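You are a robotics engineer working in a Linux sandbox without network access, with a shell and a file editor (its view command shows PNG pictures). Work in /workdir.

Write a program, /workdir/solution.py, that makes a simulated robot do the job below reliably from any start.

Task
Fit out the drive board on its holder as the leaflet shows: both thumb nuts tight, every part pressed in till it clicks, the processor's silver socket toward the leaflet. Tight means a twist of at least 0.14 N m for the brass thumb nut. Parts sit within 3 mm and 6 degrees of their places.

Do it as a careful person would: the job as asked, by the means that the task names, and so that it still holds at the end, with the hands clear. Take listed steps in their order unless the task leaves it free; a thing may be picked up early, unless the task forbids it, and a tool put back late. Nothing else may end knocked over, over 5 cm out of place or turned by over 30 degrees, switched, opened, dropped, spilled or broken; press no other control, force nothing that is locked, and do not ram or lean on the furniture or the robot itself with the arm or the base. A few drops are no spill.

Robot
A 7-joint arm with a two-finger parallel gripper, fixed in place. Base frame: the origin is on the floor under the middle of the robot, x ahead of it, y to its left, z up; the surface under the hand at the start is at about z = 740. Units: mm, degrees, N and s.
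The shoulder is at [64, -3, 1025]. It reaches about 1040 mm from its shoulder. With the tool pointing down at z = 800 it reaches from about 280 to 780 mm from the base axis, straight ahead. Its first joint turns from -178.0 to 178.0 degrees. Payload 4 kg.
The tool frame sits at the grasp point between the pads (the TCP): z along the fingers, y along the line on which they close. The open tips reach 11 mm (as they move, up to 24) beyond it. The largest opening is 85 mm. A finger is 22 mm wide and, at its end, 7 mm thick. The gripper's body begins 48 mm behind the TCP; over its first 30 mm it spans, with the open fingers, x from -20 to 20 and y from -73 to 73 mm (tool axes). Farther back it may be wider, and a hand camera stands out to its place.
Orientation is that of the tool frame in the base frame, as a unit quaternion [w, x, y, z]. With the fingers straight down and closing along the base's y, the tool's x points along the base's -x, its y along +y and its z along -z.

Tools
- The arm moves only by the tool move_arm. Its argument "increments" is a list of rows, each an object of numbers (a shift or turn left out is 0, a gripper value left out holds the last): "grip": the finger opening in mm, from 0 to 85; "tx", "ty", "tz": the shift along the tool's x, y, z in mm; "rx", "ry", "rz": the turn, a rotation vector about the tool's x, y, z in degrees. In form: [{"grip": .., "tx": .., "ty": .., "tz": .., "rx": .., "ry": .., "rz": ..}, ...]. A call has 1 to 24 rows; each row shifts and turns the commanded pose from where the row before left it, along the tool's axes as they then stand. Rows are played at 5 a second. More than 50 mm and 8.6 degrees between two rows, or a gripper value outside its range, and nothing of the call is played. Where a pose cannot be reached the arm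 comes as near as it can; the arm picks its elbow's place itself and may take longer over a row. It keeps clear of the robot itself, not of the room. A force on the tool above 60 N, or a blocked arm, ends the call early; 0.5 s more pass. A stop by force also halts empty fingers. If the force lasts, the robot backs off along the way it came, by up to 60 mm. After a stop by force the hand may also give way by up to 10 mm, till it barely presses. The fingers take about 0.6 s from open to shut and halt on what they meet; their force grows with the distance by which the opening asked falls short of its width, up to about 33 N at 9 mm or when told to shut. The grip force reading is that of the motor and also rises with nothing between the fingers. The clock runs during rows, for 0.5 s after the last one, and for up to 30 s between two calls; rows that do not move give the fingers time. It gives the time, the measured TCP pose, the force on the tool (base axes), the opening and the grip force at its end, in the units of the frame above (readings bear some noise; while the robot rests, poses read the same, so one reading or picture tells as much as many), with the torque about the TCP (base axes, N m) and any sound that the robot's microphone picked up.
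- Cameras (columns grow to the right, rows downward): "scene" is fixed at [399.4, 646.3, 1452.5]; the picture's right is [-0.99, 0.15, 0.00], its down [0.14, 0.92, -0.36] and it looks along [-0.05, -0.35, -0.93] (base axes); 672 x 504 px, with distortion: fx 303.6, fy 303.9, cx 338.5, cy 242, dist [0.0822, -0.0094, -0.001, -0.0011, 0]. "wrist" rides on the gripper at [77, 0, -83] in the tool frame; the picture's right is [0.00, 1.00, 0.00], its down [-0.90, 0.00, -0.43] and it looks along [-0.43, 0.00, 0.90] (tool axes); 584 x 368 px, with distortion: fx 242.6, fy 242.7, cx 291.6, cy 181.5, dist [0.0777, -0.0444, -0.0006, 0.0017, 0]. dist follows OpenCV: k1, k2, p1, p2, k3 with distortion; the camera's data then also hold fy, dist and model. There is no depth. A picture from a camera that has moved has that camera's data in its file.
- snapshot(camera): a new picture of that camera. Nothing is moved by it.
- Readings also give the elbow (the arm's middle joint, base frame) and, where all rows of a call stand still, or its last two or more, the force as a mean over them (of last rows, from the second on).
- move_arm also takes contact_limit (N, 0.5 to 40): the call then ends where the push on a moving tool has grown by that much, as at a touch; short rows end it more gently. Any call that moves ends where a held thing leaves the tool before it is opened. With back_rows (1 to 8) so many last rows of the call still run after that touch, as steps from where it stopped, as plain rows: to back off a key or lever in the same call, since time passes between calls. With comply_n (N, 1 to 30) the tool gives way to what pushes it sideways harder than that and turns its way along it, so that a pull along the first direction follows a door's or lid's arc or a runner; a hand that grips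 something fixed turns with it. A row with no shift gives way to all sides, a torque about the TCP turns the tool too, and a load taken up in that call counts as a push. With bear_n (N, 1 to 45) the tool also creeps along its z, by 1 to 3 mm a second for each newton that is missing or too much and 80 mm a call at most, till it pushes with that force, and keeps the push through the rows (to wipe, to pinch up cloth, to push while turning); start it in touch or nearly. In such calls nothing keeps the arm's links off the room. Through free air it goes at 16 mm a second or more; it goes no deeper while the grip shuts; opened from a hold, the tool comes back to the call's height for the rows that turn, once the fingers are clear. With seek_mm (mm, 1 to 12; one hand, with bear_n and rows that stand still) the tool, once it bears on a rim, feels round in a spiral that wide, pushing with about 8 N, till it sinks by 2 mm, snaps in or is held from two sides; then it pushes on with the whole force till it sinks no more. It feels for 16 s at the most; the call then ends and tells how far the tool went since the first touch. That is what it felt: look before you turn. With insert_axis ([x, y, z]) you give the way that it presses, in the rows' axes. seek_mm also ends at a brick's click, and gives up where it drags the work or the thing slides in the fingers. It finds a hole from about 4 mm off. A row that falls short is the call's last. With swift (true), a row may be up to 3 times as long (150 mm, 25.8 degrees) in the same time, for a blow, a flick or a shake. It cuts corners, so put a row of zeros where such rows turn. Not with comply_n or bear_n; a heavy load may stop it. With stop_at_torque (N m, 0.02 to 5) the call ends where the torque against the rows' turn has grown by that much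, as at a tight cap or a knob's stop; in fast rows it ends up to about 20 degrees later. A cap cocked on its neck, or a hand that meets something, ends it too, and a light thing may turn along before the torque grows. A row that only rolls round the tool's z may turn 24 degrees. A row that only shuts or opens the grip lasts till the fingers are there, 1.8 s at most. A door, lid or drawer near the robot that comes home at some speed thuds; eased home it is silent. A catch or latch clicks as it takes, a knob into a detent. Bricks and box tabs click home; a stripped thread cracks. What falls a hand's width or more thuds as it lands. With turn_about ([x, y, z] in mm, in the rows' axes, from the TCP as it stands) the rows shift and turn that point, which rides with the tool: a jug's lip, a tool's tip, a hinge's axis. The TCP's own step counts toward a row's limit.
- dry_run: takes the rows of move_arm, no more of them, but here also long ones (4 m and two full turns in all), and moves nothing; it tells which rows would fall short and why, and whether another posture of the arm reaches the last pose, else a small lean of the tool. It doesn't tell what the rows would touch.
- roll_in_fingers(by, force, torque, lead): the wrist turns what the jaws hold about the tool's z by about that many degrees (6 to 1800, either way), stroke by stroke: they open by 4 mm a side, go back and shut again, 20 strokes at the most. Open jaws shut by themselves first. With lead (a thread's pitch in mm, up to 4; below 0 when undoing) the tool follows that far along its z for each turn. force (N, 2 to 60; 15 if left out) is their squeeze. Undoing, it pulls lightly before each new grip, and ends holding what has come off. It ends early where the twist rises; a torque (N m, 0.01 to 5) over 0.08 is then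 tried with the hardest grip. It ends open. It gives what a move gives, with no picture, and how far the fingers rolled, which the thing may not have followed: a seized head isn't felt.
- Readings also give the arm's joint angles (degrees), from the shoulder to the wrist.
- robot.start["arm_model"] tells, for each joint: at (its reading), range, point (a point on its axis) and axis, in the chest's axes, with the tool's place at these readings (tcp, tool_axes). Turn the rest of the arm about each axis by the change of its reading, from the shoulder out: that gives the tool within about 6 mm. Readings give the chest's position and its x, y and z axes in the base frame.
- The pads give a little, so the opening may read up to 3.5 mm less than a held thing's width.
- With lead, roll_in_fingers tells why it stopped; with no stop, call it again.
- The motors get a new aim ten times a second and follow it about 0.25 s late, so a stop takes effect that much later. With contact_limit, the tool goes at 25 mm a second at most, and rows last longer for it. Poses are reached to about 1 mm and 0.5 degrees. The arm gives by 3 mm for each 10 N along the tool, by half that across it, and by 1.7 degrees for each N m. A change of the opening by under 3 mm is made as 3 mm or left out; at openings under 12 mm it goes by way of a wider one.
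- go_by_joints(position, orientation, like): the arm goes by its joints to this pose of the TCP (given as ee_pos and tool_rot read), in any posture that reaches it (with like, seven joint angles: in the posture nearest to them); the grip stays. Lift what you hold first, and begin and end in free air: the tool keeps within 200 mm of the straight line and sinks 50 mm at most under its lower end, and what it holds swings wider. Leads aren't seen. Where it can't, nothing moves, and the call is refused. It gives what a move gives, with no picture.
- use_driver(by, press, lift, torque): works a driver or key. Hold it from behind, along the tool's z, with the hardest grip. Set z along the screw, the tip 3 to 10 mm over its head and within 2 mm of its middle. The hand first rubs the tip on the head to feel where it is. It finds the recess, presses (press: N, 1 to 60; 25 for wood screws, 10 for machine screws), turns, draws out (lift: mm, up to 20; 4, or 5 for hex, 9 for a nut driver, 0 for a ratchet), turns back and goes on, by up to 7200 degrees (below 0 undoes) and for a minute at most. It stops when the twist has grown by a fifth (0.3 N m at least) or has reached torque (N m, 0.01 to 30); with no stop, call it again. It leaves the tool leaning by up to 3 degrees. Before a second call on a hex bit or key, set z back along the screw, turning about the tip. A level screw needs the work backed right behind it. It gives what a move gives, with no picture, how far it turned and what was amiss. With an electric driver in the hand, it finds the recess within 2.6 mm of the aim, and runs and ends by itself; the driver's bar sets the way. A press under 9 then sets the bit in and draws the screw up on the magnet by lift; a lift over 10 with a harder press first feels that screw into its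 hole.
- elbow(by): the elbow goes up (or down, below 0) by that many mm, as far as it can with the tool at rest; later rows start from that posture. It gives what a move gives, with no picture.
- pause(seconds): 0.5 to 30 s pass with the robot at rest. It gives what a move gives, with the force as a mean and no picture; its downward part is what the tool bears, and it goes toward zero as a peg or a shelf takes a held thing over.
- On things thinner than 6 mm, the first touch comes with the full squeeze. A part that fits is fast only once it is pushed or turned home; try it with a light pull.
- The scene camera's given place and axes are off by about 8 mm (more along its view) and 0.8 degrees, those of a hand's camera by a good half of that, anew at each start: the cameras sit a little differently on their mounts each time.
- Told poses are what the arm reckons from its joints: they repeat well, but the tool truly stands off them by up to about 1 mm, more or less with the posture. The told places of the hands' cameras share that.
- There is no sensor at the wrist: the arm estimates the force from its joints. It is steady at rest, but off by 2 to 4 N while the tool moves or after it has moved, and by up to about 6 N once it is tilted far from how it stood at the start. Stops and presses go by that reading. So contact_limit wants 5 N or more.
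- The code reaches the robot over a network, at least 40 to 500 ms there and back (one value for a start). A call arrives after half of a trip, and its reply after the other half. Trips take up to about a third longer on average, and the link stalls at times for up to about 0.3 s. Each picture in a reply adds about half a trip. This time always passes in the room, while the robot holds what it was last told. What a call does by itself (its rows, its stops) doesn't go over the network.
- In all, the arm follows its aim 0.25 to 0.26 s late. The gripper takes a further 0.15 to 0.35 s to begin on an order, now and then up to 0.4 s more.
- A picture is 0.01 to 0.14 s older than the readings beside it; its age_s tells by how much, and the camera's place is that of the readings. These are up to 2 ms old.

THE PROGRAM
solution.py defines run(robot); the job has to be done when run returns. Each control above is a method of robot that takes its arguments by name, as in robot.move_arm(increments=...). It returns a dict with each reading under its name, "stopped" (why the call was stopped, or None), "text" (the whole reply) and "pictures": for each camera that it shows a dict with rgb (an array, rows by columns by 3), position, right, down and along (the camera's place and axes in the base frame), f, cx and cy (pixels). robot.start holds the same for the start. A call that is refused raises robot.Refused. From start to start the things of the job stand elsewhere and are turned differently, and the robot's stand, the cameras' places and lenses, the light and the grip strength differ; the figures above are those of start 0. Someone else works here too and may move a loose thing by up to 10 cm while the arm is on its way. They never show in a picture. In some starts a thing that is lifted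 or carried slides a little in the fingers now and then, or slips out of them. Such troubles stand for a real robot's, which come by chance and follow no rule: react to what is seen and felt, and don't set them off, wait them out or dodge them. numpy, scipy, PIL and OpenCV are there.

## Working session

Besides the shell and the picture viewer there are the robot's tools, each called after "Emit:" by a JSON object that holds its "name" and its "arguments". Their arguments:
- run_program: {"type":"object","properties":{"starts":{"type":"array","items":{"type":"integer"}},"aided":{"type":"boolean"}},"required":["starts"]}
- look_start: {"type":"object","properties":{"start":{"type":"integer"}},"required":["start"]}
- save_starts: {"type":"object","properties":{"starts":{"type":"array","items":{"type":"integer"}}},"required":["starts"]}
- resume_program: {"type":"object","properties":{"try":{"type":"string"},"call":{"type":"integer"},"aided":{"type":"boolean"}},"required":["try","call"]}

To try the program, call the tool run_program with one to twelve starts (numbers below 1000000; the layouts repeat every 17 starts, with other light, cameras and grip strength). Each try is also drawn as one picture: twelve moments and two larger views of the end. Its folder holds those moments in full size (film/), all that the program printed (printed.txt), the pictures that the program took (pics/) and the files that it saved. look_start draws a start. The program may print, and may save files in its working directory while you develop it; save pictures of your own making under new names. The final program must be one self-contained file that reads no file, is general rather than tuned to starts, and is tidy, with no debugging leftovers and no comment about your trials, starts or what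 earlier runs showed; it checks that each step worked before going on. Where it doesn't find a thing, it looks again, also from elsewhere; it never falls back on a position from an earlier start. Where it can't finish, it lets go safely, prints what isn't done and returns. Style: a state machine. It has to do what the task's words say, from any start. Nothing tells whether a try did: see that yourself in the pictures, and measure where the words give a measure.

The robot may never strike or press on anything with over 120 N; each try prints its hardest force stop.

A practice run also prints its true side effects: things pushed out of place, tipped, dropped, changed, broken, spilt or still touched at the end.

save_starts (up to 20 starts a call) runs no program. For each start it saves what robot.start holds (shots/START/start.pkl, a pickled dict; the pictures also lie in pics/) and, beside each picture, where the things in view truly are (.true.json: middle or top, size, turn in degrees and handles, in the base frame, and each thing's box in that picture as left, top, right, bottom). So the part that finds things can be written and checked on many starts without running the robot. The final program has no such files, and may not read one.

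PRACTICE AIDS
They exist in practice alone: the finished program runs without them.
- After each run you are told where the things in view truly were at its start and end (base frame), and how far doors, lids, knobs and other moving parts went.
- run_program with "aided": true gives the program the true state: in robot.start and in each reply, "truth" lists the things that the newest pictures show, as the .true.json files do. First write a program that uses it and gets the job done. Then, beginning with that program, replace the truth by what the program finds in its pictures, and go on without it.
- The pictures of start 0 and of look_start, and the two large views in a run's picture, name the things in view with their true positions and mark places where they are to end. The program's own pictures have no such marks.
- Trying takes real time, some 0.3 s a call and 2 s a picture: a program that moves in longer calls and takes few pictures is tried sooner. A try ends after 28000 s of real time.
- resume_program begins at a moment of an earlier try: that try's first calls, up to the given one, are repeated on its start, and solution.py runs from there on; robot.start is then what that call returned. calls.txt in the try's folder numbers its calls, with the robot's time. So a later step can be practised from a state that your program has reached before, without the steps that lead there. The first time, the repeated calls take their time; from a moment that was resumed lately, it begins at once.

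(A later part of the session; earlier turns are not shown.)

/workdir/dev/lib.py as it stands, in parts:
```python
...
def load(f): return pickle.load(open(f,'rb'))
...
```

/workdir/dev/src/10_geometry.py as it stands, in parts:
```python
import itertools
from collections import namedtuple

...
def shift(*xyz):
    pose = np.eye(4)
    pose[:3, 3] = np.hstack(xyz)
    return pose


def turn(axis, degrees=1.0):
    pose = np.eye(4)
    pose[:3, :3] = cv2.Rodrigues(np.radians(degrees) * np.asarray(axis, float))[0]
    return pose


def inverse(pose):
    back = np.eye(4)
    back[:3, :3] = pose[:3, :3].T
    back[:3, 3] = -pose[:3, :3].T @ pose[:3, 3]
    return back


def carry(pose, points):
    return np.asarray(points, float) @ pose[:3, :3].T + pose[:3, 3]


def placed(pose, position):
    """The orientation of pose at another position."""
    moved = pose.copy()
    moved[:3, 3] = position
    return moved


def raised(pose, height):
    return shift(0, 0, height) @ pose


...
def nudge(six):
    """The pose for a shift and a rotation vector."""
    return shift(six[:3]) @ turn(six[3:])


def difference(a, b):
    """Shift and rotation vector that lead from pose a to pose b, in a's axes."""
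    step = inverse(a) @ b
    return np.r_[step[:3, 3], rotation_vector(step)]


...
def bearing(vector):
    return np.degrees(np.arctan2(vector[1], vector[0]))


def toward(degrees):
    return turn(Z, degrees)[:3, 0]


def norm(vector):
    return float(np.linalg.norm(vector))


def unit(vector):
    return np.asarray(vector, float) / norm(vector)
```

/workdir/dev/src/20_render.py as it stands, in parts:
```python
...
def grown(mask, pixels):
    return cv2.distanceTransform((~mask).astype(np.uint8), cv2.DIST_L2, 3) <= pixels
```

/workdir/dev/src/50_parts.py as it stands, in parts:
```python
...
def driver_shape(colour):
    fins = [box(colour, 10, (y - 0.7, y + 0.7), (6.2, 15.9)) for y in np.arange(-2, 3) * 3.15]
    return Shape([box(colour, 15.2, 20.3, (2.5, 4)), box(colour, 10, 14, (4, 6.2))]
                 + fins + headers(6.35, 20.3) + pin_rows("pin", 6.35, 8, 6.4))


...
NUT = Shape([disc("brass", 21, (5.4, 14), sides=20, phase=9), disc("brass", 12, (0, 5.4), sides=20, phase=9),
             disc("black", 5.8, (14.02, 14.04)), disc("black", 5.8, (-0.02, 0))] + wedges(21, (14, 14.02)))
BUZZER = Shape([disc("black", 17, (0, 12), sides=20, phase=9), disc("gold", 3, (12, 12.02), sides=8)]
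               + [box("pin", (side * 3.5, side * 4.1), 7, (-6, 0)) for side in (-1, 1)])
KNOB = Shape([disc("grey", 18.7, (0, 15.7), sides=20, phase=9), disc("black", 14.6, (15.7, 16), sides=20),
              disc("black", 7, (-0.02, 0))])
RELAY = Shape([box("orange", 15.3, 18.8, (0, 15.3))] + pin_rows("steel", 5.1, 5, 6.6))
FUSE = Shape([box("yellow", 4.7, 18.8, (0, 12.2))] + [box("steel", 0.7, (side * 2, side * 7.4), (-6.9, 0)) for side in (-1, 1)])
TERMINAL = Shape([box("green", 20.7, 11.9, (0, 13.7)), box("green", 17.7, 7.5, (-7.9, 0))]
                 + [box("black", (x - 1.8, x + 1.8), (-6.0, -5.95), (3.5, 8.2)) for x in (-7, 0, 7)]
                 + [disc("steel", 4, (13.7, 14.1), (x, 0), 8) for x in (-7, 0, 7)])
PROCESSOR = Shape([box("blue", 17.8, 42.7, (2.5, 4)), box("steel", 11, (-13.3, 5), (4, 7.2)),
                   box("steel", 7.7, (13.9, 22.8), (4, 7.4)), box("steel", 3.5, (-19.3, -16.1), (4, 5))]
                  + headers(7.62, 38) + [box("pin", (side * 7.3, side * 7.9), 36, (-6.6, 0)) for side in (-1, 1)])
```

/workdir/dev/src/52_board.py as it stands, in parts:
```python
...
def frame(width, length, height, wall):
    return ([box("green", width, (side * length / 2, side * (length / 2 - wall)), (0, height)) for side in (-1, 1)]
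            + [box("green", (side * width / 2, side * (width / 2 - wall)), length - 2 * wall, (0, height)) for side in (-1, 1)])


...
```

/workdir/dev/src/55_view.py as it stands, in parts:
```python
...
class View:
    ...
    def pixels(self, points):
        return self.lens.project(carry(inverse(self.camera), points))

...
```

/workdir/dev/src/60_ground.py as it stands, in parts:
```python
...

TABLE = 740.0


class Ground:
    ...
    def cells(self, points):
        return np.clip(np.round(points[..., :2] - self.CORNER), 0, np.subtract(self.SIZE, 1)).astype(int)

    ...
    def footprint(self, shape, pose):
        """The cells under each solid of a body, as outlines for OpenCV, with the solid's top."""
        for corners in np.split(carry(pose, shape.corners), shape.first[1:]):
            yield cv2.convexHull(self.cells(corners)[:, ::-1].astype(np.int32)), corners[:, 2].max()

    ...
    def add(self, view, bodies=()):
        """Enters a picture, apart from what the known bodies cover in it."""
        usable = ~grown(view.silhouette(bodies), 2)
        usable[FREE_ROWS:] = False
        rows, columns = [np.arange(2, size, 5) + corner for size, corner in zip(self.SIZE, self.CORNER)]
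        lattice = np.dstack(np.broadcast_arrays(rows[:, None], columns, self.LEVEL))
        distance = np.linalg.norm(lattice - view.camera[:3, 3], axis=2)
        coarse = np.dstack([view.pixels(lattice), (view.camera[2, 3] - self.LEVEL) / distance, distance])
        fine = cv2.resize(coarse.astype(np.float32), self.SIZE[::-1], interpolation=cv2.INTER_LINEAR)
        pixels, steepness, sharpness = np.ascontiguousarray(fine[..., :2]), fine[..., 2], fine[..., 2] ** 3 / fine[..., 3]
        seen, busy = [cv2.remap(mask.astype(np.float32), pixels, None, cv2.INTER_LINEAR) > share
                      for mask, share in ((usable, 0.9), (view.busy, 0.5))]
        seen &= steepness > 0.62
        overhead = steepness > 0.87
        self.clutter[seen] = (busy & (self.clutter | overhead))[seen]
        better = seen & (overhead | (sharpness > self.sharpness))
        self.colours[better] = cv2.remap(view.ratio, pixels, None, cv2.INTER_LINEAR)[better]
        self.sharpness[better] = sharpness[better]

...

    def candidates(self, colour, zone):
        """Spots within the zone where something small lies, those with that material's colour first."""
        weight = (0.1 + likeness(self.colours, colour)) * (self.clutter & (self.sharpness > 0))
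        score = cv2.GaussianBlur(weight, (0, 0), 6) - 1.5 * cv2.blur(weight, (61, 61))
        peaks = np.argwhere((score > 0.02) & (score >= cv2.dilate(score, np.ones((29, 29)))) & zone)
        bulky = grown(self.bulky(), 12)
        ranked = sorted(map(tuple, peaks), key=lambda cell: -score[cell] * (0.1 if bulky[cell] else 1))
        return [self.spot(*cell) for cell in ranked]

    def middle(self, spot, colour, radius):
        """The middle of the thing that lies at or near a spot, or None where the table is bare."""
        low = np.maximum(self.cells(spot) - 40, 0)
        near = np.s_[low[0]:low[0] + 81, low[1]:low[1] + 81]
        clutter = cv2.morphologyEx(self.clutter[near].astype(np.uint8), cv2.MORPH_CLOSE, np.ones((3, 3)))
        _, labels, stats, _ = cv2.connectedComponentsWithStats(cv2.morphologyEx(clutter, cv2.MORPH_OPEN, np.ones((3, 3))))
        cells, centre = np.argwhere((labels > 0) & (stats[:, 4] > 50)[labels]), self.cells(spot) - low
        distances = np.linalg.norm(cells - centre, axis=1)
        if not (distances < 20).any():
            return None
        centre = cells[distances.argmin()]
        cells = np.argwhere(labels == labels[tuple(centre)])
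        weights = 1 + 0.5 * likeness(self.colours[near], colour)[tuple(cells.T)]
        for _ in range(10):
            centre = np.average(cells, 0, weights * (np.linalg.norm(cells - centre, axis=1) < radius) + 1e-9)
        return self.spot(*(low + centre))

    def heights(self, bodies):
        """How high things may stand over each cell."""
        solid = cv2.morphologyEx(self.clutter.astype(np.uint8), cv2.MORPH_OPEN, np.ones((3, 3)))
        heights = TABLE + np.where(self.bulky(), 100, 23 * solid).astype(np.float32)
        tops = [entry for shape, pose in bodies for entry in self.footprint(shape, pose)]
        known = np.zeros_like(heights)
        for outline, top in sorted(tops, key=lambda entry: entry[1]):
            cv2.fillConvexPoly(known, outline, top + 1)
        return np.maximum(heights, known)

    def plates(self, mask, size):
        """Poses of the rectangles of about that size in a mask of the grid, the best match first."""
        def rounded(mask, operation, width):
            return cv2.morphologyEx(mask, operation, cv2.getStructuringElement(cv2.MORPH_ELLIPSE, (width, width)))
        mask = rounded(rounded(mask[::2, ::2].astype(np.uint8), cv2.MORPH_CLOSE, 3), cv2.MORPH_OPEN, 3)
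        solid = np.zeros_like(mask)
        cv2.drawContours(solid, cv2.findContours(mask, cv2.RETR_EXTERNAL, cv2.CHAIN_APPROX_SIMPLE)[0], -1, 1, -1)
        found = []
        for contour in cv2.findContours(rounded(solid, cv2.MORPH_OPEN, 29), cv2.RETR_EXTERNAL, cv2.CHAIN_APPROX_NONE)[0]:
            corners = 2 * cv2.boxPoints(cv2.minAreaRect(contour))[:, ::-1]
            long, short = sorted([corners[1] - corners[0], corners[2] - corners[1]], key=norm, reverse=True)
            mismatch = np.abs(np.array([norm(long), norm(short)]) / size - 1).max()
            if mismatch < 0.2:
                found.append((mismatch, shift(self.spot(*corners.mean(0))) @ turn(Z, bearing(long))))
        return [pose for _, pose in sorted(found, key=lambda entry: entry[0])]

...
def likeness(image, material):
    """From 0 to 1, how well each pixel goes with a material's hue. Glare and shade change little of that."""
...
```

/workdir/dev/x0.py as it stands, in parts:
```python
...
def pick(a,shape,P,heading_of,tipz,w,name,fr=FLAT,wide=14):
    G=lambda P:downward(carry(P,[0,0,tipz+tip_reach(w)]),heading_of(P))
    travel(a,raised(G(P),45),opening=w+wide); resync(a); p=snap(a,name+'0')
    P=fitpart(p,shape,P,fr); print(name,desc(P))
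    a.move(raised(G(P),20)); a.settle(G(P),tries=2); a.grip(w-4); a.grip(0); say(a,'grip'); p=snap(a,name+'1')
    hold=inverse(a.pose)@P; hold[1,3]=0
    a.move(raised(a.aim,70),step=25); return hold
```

View /workdir/dev/a.png

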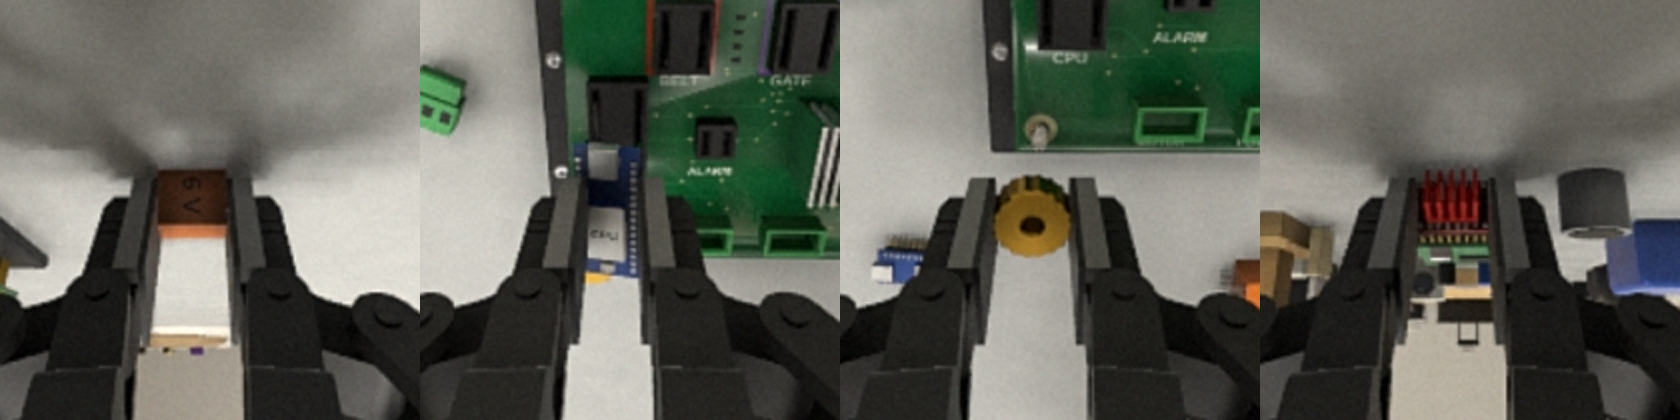

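```bash
cd /workdir/dev; cp -r src src_old2
python3 - <<'E'
import re
p='src/10_geometry.py'; s=open(p).read()
s=s.replace("import itertools\n","import functools\nimport itertools\n")
s=s.replace('''def toward(degrees):''','''def apart(a, b):
    """The level distance between two points."""
    return norm(a[:2] - b[:2])


def angle_between(a, b):
    return np.degrees(np.arccos(np.clip(a @ b, -1, 1)))


def lattice(x, y, z, step):
    """Points that fill the box between these limits."""
    axes = [np.linspace(low, high, int(np.ceil((high - low) / step)) + 1) for low, high in (x, y, z)]
    return np.stack(np.meshgrid(*axes), -1).reshape(-1, 3)


def toward(degrees):''')
open(p,'w').write(s)
E
cat > src/40_arm.py <<'E'
# ---------------------------------------------------------------------------
# The arm
# ---------------------------------------------------------------------------

class Kinematics:
    """The arm with its elbow up and its third joint at zero."""

    def __init__(self, start):
        model = start["arm_model"]
        points = np.array(model["point"], float)
        self.shoulder = np.array([*points[0, :2], points[1, 2]]) + start["chest position"]
        self.upper, self.fore = norm(points[3] - points[1]), norm(points[5] - points[3])
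        self.hand = norm(model["tcp"] - points[5])
        self.reach = self.upper + self.fore - 6

    def wrist(self, pose):
        return pose[:3, 3] - self.hand * pose[:3, 2] - self.shoulder

    def joints(self, pose):
        """Swing, lean, third joint, elbow, twist, bend and roll for a tool pose."""
        wrist = self.wrist(pose)
        span = min(norm(wrist), self.reach)
        elbow = np.arccos(max(-1, (span ** 2 - self.upper ** 2 - self.fore ** 2) / (2 * self.upper * self.fore)))
        lean = np.arctan2(np.hypot(*wrist[:2]), wrist[2]) - np.arctan2(self.fore * np.sin(elbow),
                                                                       self.upper + self.fore * np.cos(elbow))
        swing, lean, elbow = bearing(wrist), np.degrees(lean), np.degrees(elbow)
        rest = (turn(Z, swing) @ turn(Y, lean + elbow)).T @ pose @ turn(Z, 180)
        twist, bend = -bearing(rest[:2, 2]), angle_between(rest[:3, 2], Z)
        return np.array([swing, lean, 0.0, elbow, twist, bend, -bearing([-rest[2, 0], rest[2, 1]])])

    def leeway(self, pose):
        """How far a pose stays from the nearest limit of comfortable reach, in degrees or mm; below 0 beyond it."""
        span = norm(self.wrist(pose))
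        twist, bend, roll = self.joints(pose)[4:]
        return min(span - 255, self.reach - span, bend - 12, 112 - bend, 135 - abs(twist), 160 - abs(roll))

    def drawn_in(self, pose, distance=0.0):
        """The pose moved toward the robot by a distance, and farther if it is out of reach."""
        wrist = self.wrist(pose)
        excess = norm(wrist[:2]) - np.sqrt(self.reach ** 2 - wrist[2] ** 2)
        return shift(-max(distance, excess) * unit(wrist[:2]), 0) @ pose

    def pose(self, joints):
        swing, lean, _, elbow, twist, bend, roll = joints
        return (shift(self.shoulder) @ turn(Z, swing) @ turn(Y, lean) @ shift(0, 0, self.upper) @ turn(Y, elbow)
                @ shift(0, 0, self.fore) @ turn(Z, -twist) @ turn(Y, bend) @ turn(Z, 180 - roll) @ shift(0, 0, self.hand))

    def sweep(self, start, end):
        """Tool poses along the even change of the joints from one pose to another."""
        start, end = self.joints(start), self.joints(end)
        return [self.pose(joints) for joints in np.linspace(start, end, int(np.abs(end - start).max() / 6) + 2)]


def downward(position, heading, lean=0.0):
    """Fingers down with the camera toward heading; a positive lean tips the fingertips away from the camera's side."""
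    return shift(position) @ turn(Z, heading) @ turn(X, 180) @ turn(Y, -lean)


def lean_of(tool):
    return np.degrees(np.arctan2(-tool[2, 0], -tool[2, 2]))


def tip_reach(opening):
    """How far the fingertips reach beyond the TCP."""
    return np.sqrt(57.5 ** 2 - (opening / 2 - 5.5) ** 2) - 34


PAD = 11.0
# A finger's sections: from and to how far behind the tip, thickness and half width.
FINGER = ((0, 8, 7, PAD), (8, 20, 12, PAD), (20, 37, 17, PAD), (37, 60, 32, 20))


@functools.cache
def hand_points(width, opening):
    """Points of the hand, in the tool's frame, with fingers that are about to close from an opening to a width."""
    tip = tip_reach(width)
    finger = np.vstack([lattice((-half, half), (opening / 2, opening / 2 + thick), (tip - far, tip - near), half / 2)
                        for near, far, thick, half in FINGER])
    wrist = [45 * toward(angle) - Z * back for angle in range(0, 360, 20) for back in range(70, 380, 18)]
    return np.vstack([finger, finger * (1, -1, 1), lattice((-20, 20), (-73, 73), (-78, -48), 14), wrist,
                      lattice((45, 88), (-26, 26), (-110, -78), 14)])


class Interrupted(Exception):
    """A move ended early, or a check on it failed."""


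class Arm:
    """The robot's controls, with the commanded pose (aim), the last readings and a count of the clicks heard."""

    def __init__(self, robot):
        self.robot = robot
        self.kinematics = Kinematics(robot.start)
        self.offset, self.samples, self.clicks = np.zeros(3), 0, 0
        self.take(robot.start)
        self.aim = self.pose

    def take(self, reply):
        w, *xyz = reply["tool_rot"]
        self.pose = shift(reply["ee_pos"] + self.offset)
        self.pose[:3, :3] = Rotation.from_quat([*xyz, w]).as_matrix()
        self.opening, self.force = reply["gripper_width"], np.array(reply["force"], float)
        self.clicks += any(sound in str(reply.get("heard")) for sound in ("snap", "click"))
        return reply

    def seen_at(self, pose):
        """Takes the camera's steadier word for the present pose, and keeps the readings in step with it."""
        self.samples = min(self.samples + 1, 8)
        change = (pose[:3, 3] - self.pose[:3, 3]) / self.samples
        self.offset, self.aim, self.pose = self.offset + change, shift(change) @ self.aim, pose

    def check(self, reply):
        if self.take(reply)["stopped"]:
            self.aim = self.pose
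            raise Interrupted(reply["stopped"])

    def play(self, rows, **options):
        for first in range(0, len(rows), 24):
            self.check(self.robot.move_arm(increments=rows[first:first + 24], **options))

    def follow(self, poses, step=45.0, opening=None, **options):
        """Moves through the poses along straight lines. A pose that is given twice is a short halt."""
        rows = []
        for pose in poses:
            gap = difference(self.aim, pose)
            count = int(max(norm(gap[:3]) / step, norm(gap[3:]) / 8.0)) + 1
            start = self.aim
            for share in np.arange(1, count + 1) / count:
                here = start @ nudge(gap * share)
                rows.append(dict(zip(("tx", "ty", "tz", "rx", "ry", "rz"), difference(self.aim, here).round(4).tolist())))
                self.aim = here
        if opening is not None:
            rows[0]["grip"] = float(opening)
        self.play(rows, **options)

    def move(self, pose, **options):
        self.follow([pose], **options)

    def rise(self, height, **options):
        self.move(raised(self.aim, height), **options)

    def grip(self, opening):
        self.play([{"grip": float(opening)}])

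    def settle(self, pose, tolerance=0.3, twist=0.4, tries=4, **options):
        """Moves to a pose and works the joints' sticking out of the error."""
        self.move(pose, **options)
        for _ in range(tries):
            error = difference(self.pose, pose)
            if norm((pose[:3, 3] - self.pose[:3, 3]) * (1, 1, 0.4)) < tolerance and norm(error[3:]) < twist:
                break
            self.move(self.aim @ nudge(0.7 * error))

    def by_joints(self, pose):
        *xyz, w = Rotation.from_matrix(pose[:3, :3]).as_quat().tolist()
        self.check(self.robot.go_by_joints(position=(pose[:3, 3] - self.offset).tolist(), orientation=[w, *xyz],
                                           like=self.kinematics.joints(pose).tolist()))
        self.aim = pose

    def roll(self, degrees, torque, pitch):
        """Turns what stands between the fingers; returns how far, and whether that torque was reached."""
        reply = self.take(self.robot.roll_in_fingers(by=degrees, force=15, torque=torque, lead=pitch))
        self.aim = self.pose
        return reply["fingers rolled"], "rose to the torque" in str(reply["stopped"])


E
cat > src/53_kinds.py <<'E'
# The tool's pose in a part's frame, the width between the pads, and how much it counts against a plan.
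Grasp = namedtuple("Grasp", "tool width cost")
ACROSS_X, ACROSS_Y = (90, 270), (0, 180)


def from_above(headings, width, tips, leans=(0, -7, 7, -14, 14), at=(0, 0), cost=0.0):
    """Grasps of an upright part with the fingertips reaching down to a height."""
    return [Grasp(downward((*at, tips + PAD * abs(toward(lean)[1])), heading, lean) @ shift(0, 0, -tip_reach(width)),
                  width, cost + abs(lean) / 2) for heading in headings for lean in leans]


def by_the_ends(lean):
    """A slanting pinch of the fuse as it lies flat, which leaves its blades free."""
    tips = np.array([9.3, 0, -2]) + PAD * np.array([-toward(lean)[0], 0, toward(lean)[1]])
    return Grasp(turn(Y, -90) @ downward(tips, 0, lean) @ shift(0, 0, -tip_reach(18.8)), 18.8, abs(lean - 42))


class Kind:
    """A sort of part.

    colour: the material that gives it away; turns: how often it repeats in a full turn (0 for a round part);
    rests: the turns that lay it on each side it can rest on; grasps: the ways to hold it for fitting;
    ready: its axis that points up when one of these can be taken; entry: how far over its seat it starts to go in."""

    def __init__(self, name, shape, colour, turns, rests, grasps, ready=Z, entry=None):
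        self.name, self.shape, self.colour, self.turns, self.grasps, self.ready = name, shape, colour, turns, grasps, ready
        self.entry = entry or -shape.low[2]
        self.twins = [turn(Z, angle) for angle in range(0, 360, 360 // (turns or 24))]
        self.rests = [self.resting(turn(rest)) for rest in rests]

    def resting(self, pose):
        """That orientation, resting on the plane z = 0 with the part's middle over the origin."""
        pose = placed(pose, np.zeros(3)) @ shift(-self.shape.middle)
        return raised(pose, -carry(pose, self.shape.corners)[:, 2].min())

    def slant(self, pose):
        """How far the part has to be tipped before it can be taken for fitting."""
        return min(angle_between((pose @ twin)[2, :3], self.ready) for twin in self.twins)


def driver(colour):
    return Kind(colour + " driver", driver_shape(colour), colour, 2, (103 * Y, 0 * Y, 105 * X, 180 * Y),
                from_above(ACROSS_X, 10, 6))


BOARDS = Kind("board", BOARD, "board", 1, (0 * Y,),
              from_above(ACROSS_X, 16, 10, range(-45, 46, 5), (7, 0)) + from_above(ACROSS_Y, 30, 10, range(-45, 46, 5), (7, 0), 2),
              entry=13)
NUTS = Kind("thumb nut", NUT, "brass", 0, (0 * Y, 50 * Y, 90 * Y, 180 * Y), from_above([0], 21, 4, [0]), entry=11.4)
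PROCESSORS = Kind("processor", PROCESSOR, "blue", 1, (0 * Y, 82 * Y, -82 * Y, 180 * Y),
                  from_above(ACROSS_X, 17.8, -2.6, (0, -7, 7)))
RED_DRIVER, PURPLE_DRIVER, WHITE_DRIVER = driver("red"), driver("purple"), driver("white")
BUZZERS = Kind("buzzer", BUZZER, "black", 0, (0 * Y, 90 * Y, 180 * Y), from_above([0], 17, 2))
RELAYS = Kind("relay", RELAY, "orange", 2, (90 * Y, 0 * Y, 90 * X, 180 * Y),
              from_above(ACROSS_X, 15.3, 3) + from_above(ACROSS_Y, 18.8, 3))
FUSES = Kind("fuse", FUSE, "yellow", 2, (90 * Y, 90 * X, 180 * Y), [by_the_ends(lean) for lean in (37, 42)], ready=X)
TERMINALS = Kind("terminal block", TERMINAL, "green", 1, (-90 * X, 0 * X, 90 * X, 90 * Y, -90 * Y, 180 * Y),
                 from_above(ACROSS_Y, 11.9, 3) + from_above(ACROSS_X, 20.7, 3, cost=4))
KNOBS = Kind("knob", KNOB, "black", 0, (0 * Y, 90 * Y, 180 * Y), from_above([0], 18.7, 4), entry=8.9)

Step = namedtuple("Step", "name kind seat")


def on_socket(name, kind, at):
    return Step(name, kind, shift(*at, SOCKETS[at][0][2][1]))


# The leaflet's steps, with each seat in the board's frame. The board's y points at the leaflet.
STEPS = (
    Step("board", BOARDS, np.eye(4)),
    Step("first thumb nut", NUTS, shift(-76, -51, 0)),
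    Step("second thumb nut", NUTS, shift(76, 51, 0)),
    on_socket("processor", PROCESSORS, (-66, 2)),
    on_socket("red driver", RED_DRIVER, (-44, 38)),
    on_socket("purple driver", PURPLE_DRIVER, (-4, 38)),
    on_socket("white driver", WHITE_DRIVER, (36, 38)),
    on_socket("buzzer", BUZZERS, (-30, 0)),
    on_socket("relay", RELAYS, (42, -1)),
    on_socket("fuse", FUSES, (72, -1)),
    on_socket("first terminal block", TERMINALS, (-32, -44)),
    on_socket("second terminal block", TERMINALS, (4, -44)),
    Step("knob", KNOBS, shift(42, -42, 7.4)),
)


E
cat > src/70_room.py <<'E'
# ---------------------------------------------------------------------------
# Where the hand can go
# ---------------------------------------------------------------------------

TIGHT, LOOSE, WIDE = 1, 4, 14
SPREAD = 9.0


def spread_for(width):
    """The opening with which the fingers go round a part."""
    return width + SPREAD


class Room:
    """The heights of everything on the table, widened by several margins."""

    def __init__(self, kinematics, ground, heights):
        self.kinematics, self.ground = kinematics, ground
        self.maps = {margin: cv2.dilate(heights, np.ones((2 * margin + 1,) * 2)) for margin in (TIGHT, LOOSE, WIDE)}
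        self.maps[WIDE] = np.maximum(self.maps[WIDE], TABLE + PART_HEIGHT)

    def gap(self, pose, points, margin):
        """The least height of these points of the hand over what stands below them."""
        points = carry(pose, points)
        return float((points[:, 2] - self.maps[margin][tuple(self.ground.cells(points).T)]).min())

    def strain(self, tool, width):
        """How awkward it is to take or leave a part with the tool in this pose; infinite where it can't be done."""
        if abs(tool[2, 1]) > 0.15 or not -64 < lean_of(tool) < 46:
            return np.inf
        leeway = min(self.kinematics.leeway(tool), self.kinematics.leeway(raised(tool, max(10, TABLE + 90 - tool[2, 3]))))
        points = hand_points(width, spread_for(width))
        if leeway < 0 or self.gap(tool, points, TIGHT) < 0:
            return np.inf
        return np.clip(-0.4 * self.gap(tool, points, LOOSE), 0, 5) + max(0, 20 - leeway) / 5

    def clears(self, pose, opening):
        return self.kinematics.leeway(pose) > 0 and self.gap(pose, hand_points(opening, opening), WIDE) > 4

    def lookout(self, spot, distance, opening, mount, swing=0):
        """A pose from which the camera has a spot in the free part of its picture, as nearly from above as may be."""
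        options = itertools.product((1, 1.15, 1.35, 1.7), (0, -11, 11, -21, -31), (0, -45, 45, -90, 90, -135, 135))
        for scale, slant, turned in sorted(options, key=lambda o: 70 * o[0] + abs(o[1]) + abs(o[2]) / 20):
            facing = downward(np.zeros(3), bearing(spot - self.kinematics.shoulder) + swing + turned, slant - 9)
            pose = shift(spot - carry(facing @ mount, unit([0, -0.3, 1]) * distance * scale)) @ facing
            if self.clears(pose, opening):
                return pose
        return None

    def route(self, start, end, points):
        """Poses from start to end: straight up, across by the joints over everything, and straight down."""
        sweep = self.kinematics.sweep(start, end)
        shares = np.linspace(0, 1, len(sweep))
        best = np.inf, None
        for inward in (0, 50, 110):
            path = [self.kinematics.drawn_in(placed(pose, (*pose[:2, 3], start[2, 3] + share * (end[2, 3] - start[2, 3]))),
                                             inward * np.sin(np.pi * share)) for pose, share in zip(sweep, shares)]
            checked = [a @ nudge(difference(a, b) * share) for a, b in zip(path, path[1:]) for share in np.arange(4) / 4]
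            lifts = [(pose[2, 3], 10 - self.gap(pose, points, WIDE)) for pose in checked + [end]]
            level = max([height + lift for height, lift in lifts if lift > 0], default=TABLE)
            if level < best[0] - 25:
                best = level, [self.kinematics.drawn_in(raised(pose, max(0, level - pose[2, 3]))) for pose in path]
            if level < TABLE + 130:
                break
        path = best[1]
        return path[:1] * (2 if path[0][2, 3] > start[2, 3] + 2 else 0) + path[1:] + path[-1:] + [end]

    def free_spots(self, start, end):
        """Bare places within easy reach, those most on the way from start to end first."""
        bare = cv2.distanceTransform((self.maps[TIGHT][::4, ::4] <= TABLE).astype(np.uint8), cv2.DIST_L2, 3) * 4
        spots = [(self.ground.spot(4 * row, 4 * column), bare[row, column])
                 for row, column in np.argwhere(bare[::5, ::5] > 28) * 5]
        spots = [(apart(spot, start) + apart(spot, end) / 2 - 4 * min(free, 55), spot) for spot, free in spots
                 if 430 < apart(spot, self.kinematics.shoulder) < 690]
        picked = []
        for _, spot in sorted(spots, key=lambda entry: entry[0]):
            if all(apart(spot, other) > 45 for other in picked):
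                picked.append(spot)
                yield spot


# ---------------------------------------------------------------------------
# Planning a part's next move
# ---------------------------------------------------------------------------

# A part is taken in one pose and left in another: in its seat, or on the table where it is easier to take again.
Move = namedtuple("Move", "cost grasp part goal to_seat")


def cheapest(options):
    return min(options, key=lambda option: option[0], default=(np.inf, None))


def pinch(shape, across, along, ups):
    """The deepest grasp, closing and pointing along these axes of a part, that spares the table under each of ups."""
    extent = shape.corners @ across
    touched = shape.corners[(extent > extent.max() - 0.3) | (extent < extent.min() + 0.3)]
    faces = lattice(*zip(touched.min(0), touched.max(0)), 2)
    centre = faces.mean(0) + across * ((extent.min() + extent.max()) / 2 - faces.mean(0) @ across)
    tool = shift(centre)
    tool[:3, :3] = np.c_[np.cross(across, along), across, along]
    x, _, z = carry(inverse(tool), faces).T
    options = []
    for offset in np.arange(-9, 9.1, 1.5):
        corners = carry(tool, [(offset - PAD, 0, 0), (offset + PAD, 0, 0)])
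        spare = [(corners @ up).min() - (shape.corners @ up).min() - min(1.8, np.ptp(shape.corners @ up) / 9) for up in ups]
        depth = min(10, *[height / -(up @ along) for height, up in zip(spare, ups)])
        options.append((abs(offset) / 10 - 10 * np.mean((abs(x - offset) < PAD) & (z < depth)), offset, depth))
    cost, offset, depth = cheapest(options)
    return Grasp(tool @ shift(offset, 0, depth - tip_reach(np.ptp(extent))), round(np.ptp(extent), 1),
                 10 + cost if cost < -0.8 else np.inf)


def level_axes(pose):
    """The part's axes that lie about level, made quite level, with how much each counts against a plan."""
    up = pose[2, :3]
    return [(side * unit(axis - up * (axis @ up)), cost) for axis, cost in ((X, 0), (Y, 0), (Z, 8)) for side in (1, -1)
            if abs(axis @ up) < 0.3]


def shifting_grasps(kind, pose):
    """(grasp, rest) pairs that carry a part as it lies."""
    up = pose[2, :3]
    for (across, cost), lean in itertools.product(level_axes(pose), (0, -10, 10, -20, 20, -30, 30, -40, 40)):
        grasp = pinch(kind.shape, across, carry(turn(across, -lean), -up), [up])
        yield grasp._replace(cost=grasp.cost + cost + abs(lean) / 4), kind.resting(pose)


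def tipping_grasps(kind, pose):
    """(grasp, rest) pairs that tip a part about the closing axis onto a side from which it is nearer to being fitted."""
    up = pose[2, :3]
    rests = {tuple(np.round((rest @ twin)[2, :3], 2) + 0): kind.resting(rest @ twin)
             for rest in kind.rests for twin in kind.twins if kind.slant(rest) < kind.slant(pose) - 30}
    for rest, (across, cost) in itertools.product(rests.values(), level_axes(pose)):
        angle = np.degrees(np.arctan2(np.cross(up, rest[2, :3]) @ across, up @ rest[2, :3]))
        if abs(rest[2, :3] @ across) < 0.05 and abs(angle) < 108:
            for camera_low in np.array([1, 0.85]) * min(43, abs(angle) / 2):
                lean = camera_low if angle < 0 else camera_low - angle
                grasp = pinch(kind.shape, across, carry(turn(across, -lean), -up), [up, rest[2, :3]])
                yield grasp._replace(cost=grasp.cost + cost + kind.slant(rest) / 5), rest


class Planner:
    """Finds the move that brings a part nearest to its seat."""

    def __init__(self, room, kind, seat, board):
        self.room, self.kind, self.seat, self.fits = room, kind, seat, []
        for grasp in kind.grasps:
            cost, goal = cheapest((room.strain(raised(seat @ twin @ grasp.tool, 3.5), grasp.width)
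                                   + (seat @ twin @ grasp.tool)[:3, 0] @ (seat - board)[:3, 3] / 25, seat @ twin)
                                  for twin in kind.twins)
            if cost < np.inf:
                self.fits.append((grasp._replace(cost=grasp.cost + cost), goal))

    def taking(self, pose, grasp):
        """The cost of a grasp, and the one of the part's equivalent poses that it is best taken in."""
        twins = [pose @ twin for twin in self.kind.twins if self.kind.turns or abs(pose[2, 2]) > 0.99] or [pose]
        return cheapest((grasp.cost + self.room.strain(twin @ grasp.tool, grasp.width), twin) for twin in twins)

    def next_move(self, pose):
        moves = [Move(cost, grasp, part, goal, True) for grasp, goal in self.fits
                 for cost, part in [self.taking(pose, grasp)] if cost < np.inf]
        if not moves and self.kind is not BOARDS:
            moves = self.by_the_table(pose, tipping_grasps) or self.by_the_table(pose, shifting_grasps)
        return cheapest(moves) if moves else None

    def by_the_table(self, pose, ways):
        """Moves that leave the part on a bare spot, in a pose from which the move after it can be made."""
        picks = [(cost, grasp, part, rest) for grasp, rest in ways(self.kind, pose)
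                 for cost, part in [self.taking(pose, grasp)] if cost < np.inf]
        picks = sorted(picks, key=lambda pick: pick[0])[:4]
        moves, joints = [], self.room.kinematics.joints
        for cost, grasp, part, rest in picks:
            following = ([grasp for grasp, _ in self.fits] if self.kind.slant(rest) < 10
                         else [grasp for grasp, _ in tipping_grasps(self.kind, rest)])
            found = 0
            for spot in itertools.islice(self.room.free_spots(pose[:3, 3], self.seat[:3, 3]), 25):
                goals = [shift(spot) @ turn(Z, yaw) @ rest for yaw in range(0, 360, 15)]
                goals = [(self.room.strain(goal @ grasp.tool, grasp.width), goal) for goal in goals]
                goals = [(strain + norm(joints(goal @ grasp.tool) - joints(part @ grasp.tool)) / 40, goal)
                         for strain, goal in goals if strain < np.inf]
                total, goal = cheapest((strain + cheapest(self.taking(goal, then) for then in following)[0], goal)
                                       for strain, goal in goals)
                if total < np.inf:
                    moves.append(Move(cost + total + found / 2, grasp, part, goal, False))
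                    found += 1
                if found == 3:
                    break
        return moves


E
python3 - <<'E'
p='/workdir/dev/src/60_ground.py'; s=open(p).read()
s=s.replace("TABLE = 740.0\n","TABLE, PART_HEIGHT = 740.0, 23\n")
a=s.index("    def heights(self, bodies):"); b=s.index("    def plates(")
s=s[:a]+'''    def heights(self, bodies, holder, slack=0):
        """How high things may stand over each cell. With slack, unknown things are taken to be that much slimmer."""
        solid = cv2.morphologyEx(self.clutter.astype(np.uint8), cv2.MORPH_OPEN, np.ones((3, 3)))
        heights = TABLE + np.where(self.bulky(), 100, PART_HEIGHT * solid).astype(np.float32)
        heights = cv2.erode(heights, np.ones((2 * slack + 1,) * 2))
        tops = [entry for shape, pose in bodies for entry in self.footprint(shape, pose)]
        known = np.zeros_like(heights)
        for outline, top in sorted(tops, key=lambda entry: entry[1]):
            cv2.fillConvexPoly(known, outline, top)
        if holder is not None:
            along, behind = self.coordinates(holder)
            slope = np.clip(2.1 * (behind - LEAFLET_DISTANCE) + 15, 0, 290)
            known = np.maximum(known, TABLE + slope * ((behind > LEAFLET_DISTANCE) & (along > -260)))
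        return np.maximum(heights, known).astype(np.float32)

    def coordinates(self, frame):
        """Each cell's x and y in a level frame."""
        rows, columns = np.ogrid[:self.SIZE[0], :self.SIZE[1]]
        x, y = np.float32(rows + self.CORNER[0] - frame[0, 3]), np.float32(columns + self.CORNER[1] - frame[1, 3])
        return [x * np.float32(frame[0, axis]) + y * np.float32(frame[1, axis]) for axis in (0, 1)]

'''+s[b:]
s=s.replace("TABLE, PART_HEIGHT = 740.0, 23\n","TABLE, PART_HEIGHT = 740.0, 23\n# The leaflet's stand slopes up from this far behind the holder's middle.\nLEAFLET_DISTANCE = 228\n")
a=s.index("    def candidates("); b=s.index("    def middle(")
s=s[:a]+'''    def candidates(self, colour, holder, centre, reach):
        """Spots before the leaflet where something small lies; those with that material's colour near the centre first."""
        weight = (0.1 + likeness(self.colours, colour)) * (self.clutter & (self.sharpness > 0))
        score = cv2.GaussianBlur(weight, (0, 0), 6) - 1.5 * cv2.blur(weight, (61, 61))
        along, behind = self.coordinates(holder)
        zone = (np.hypot(along, behind) < 520) & ((behind < LEAFLET_DISTANCE) | (along < -260))
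        peaks = np.argwhere((score > 0.02) & (score >= cv2.dilate(score, np.ones((29, 29)))) & zone)
        bulky = grown(self.bulky(), 12)

        def promise(cell):
            return score[cell] * (0.1 if bulky[cell] else 1) / (1 + (apart(self.spot(*cell), centre) / reach) ** 6)

        return [self.spot(*cell) for cell in sorted(map(tuple, peaks), key=promise, reverse=True)]

'''+s[b:]
s=s.replace("lattice = np.dstack(","grid = np.dstack(").replace("np.linalg.norm(lattice -","np.linalg.norm(grid -").replace("view.pixels(lattice)","view.pixels(grid)")
open(p,'w').write(s)
E
python3 - <<'E'
import pickle
s=pickle.load(open('/workdir/shots/0/start.pkl','rb')); print(s.keys())
E
grep -h "heard" ../runs/*/printed.txt | grep -o "heard[^]]*" | sort | uniq -c
```

```text
dict_keys(['stopped', 'text', 't', 'ee_pos', 'tool_rot', 'force', 'torque', 'gripper_width', 'grip_force', 'joint angles', 'elbow', 'chest position', 'chest axes', 'pictures', 'arm_model'])
      2 heard: snap'
```

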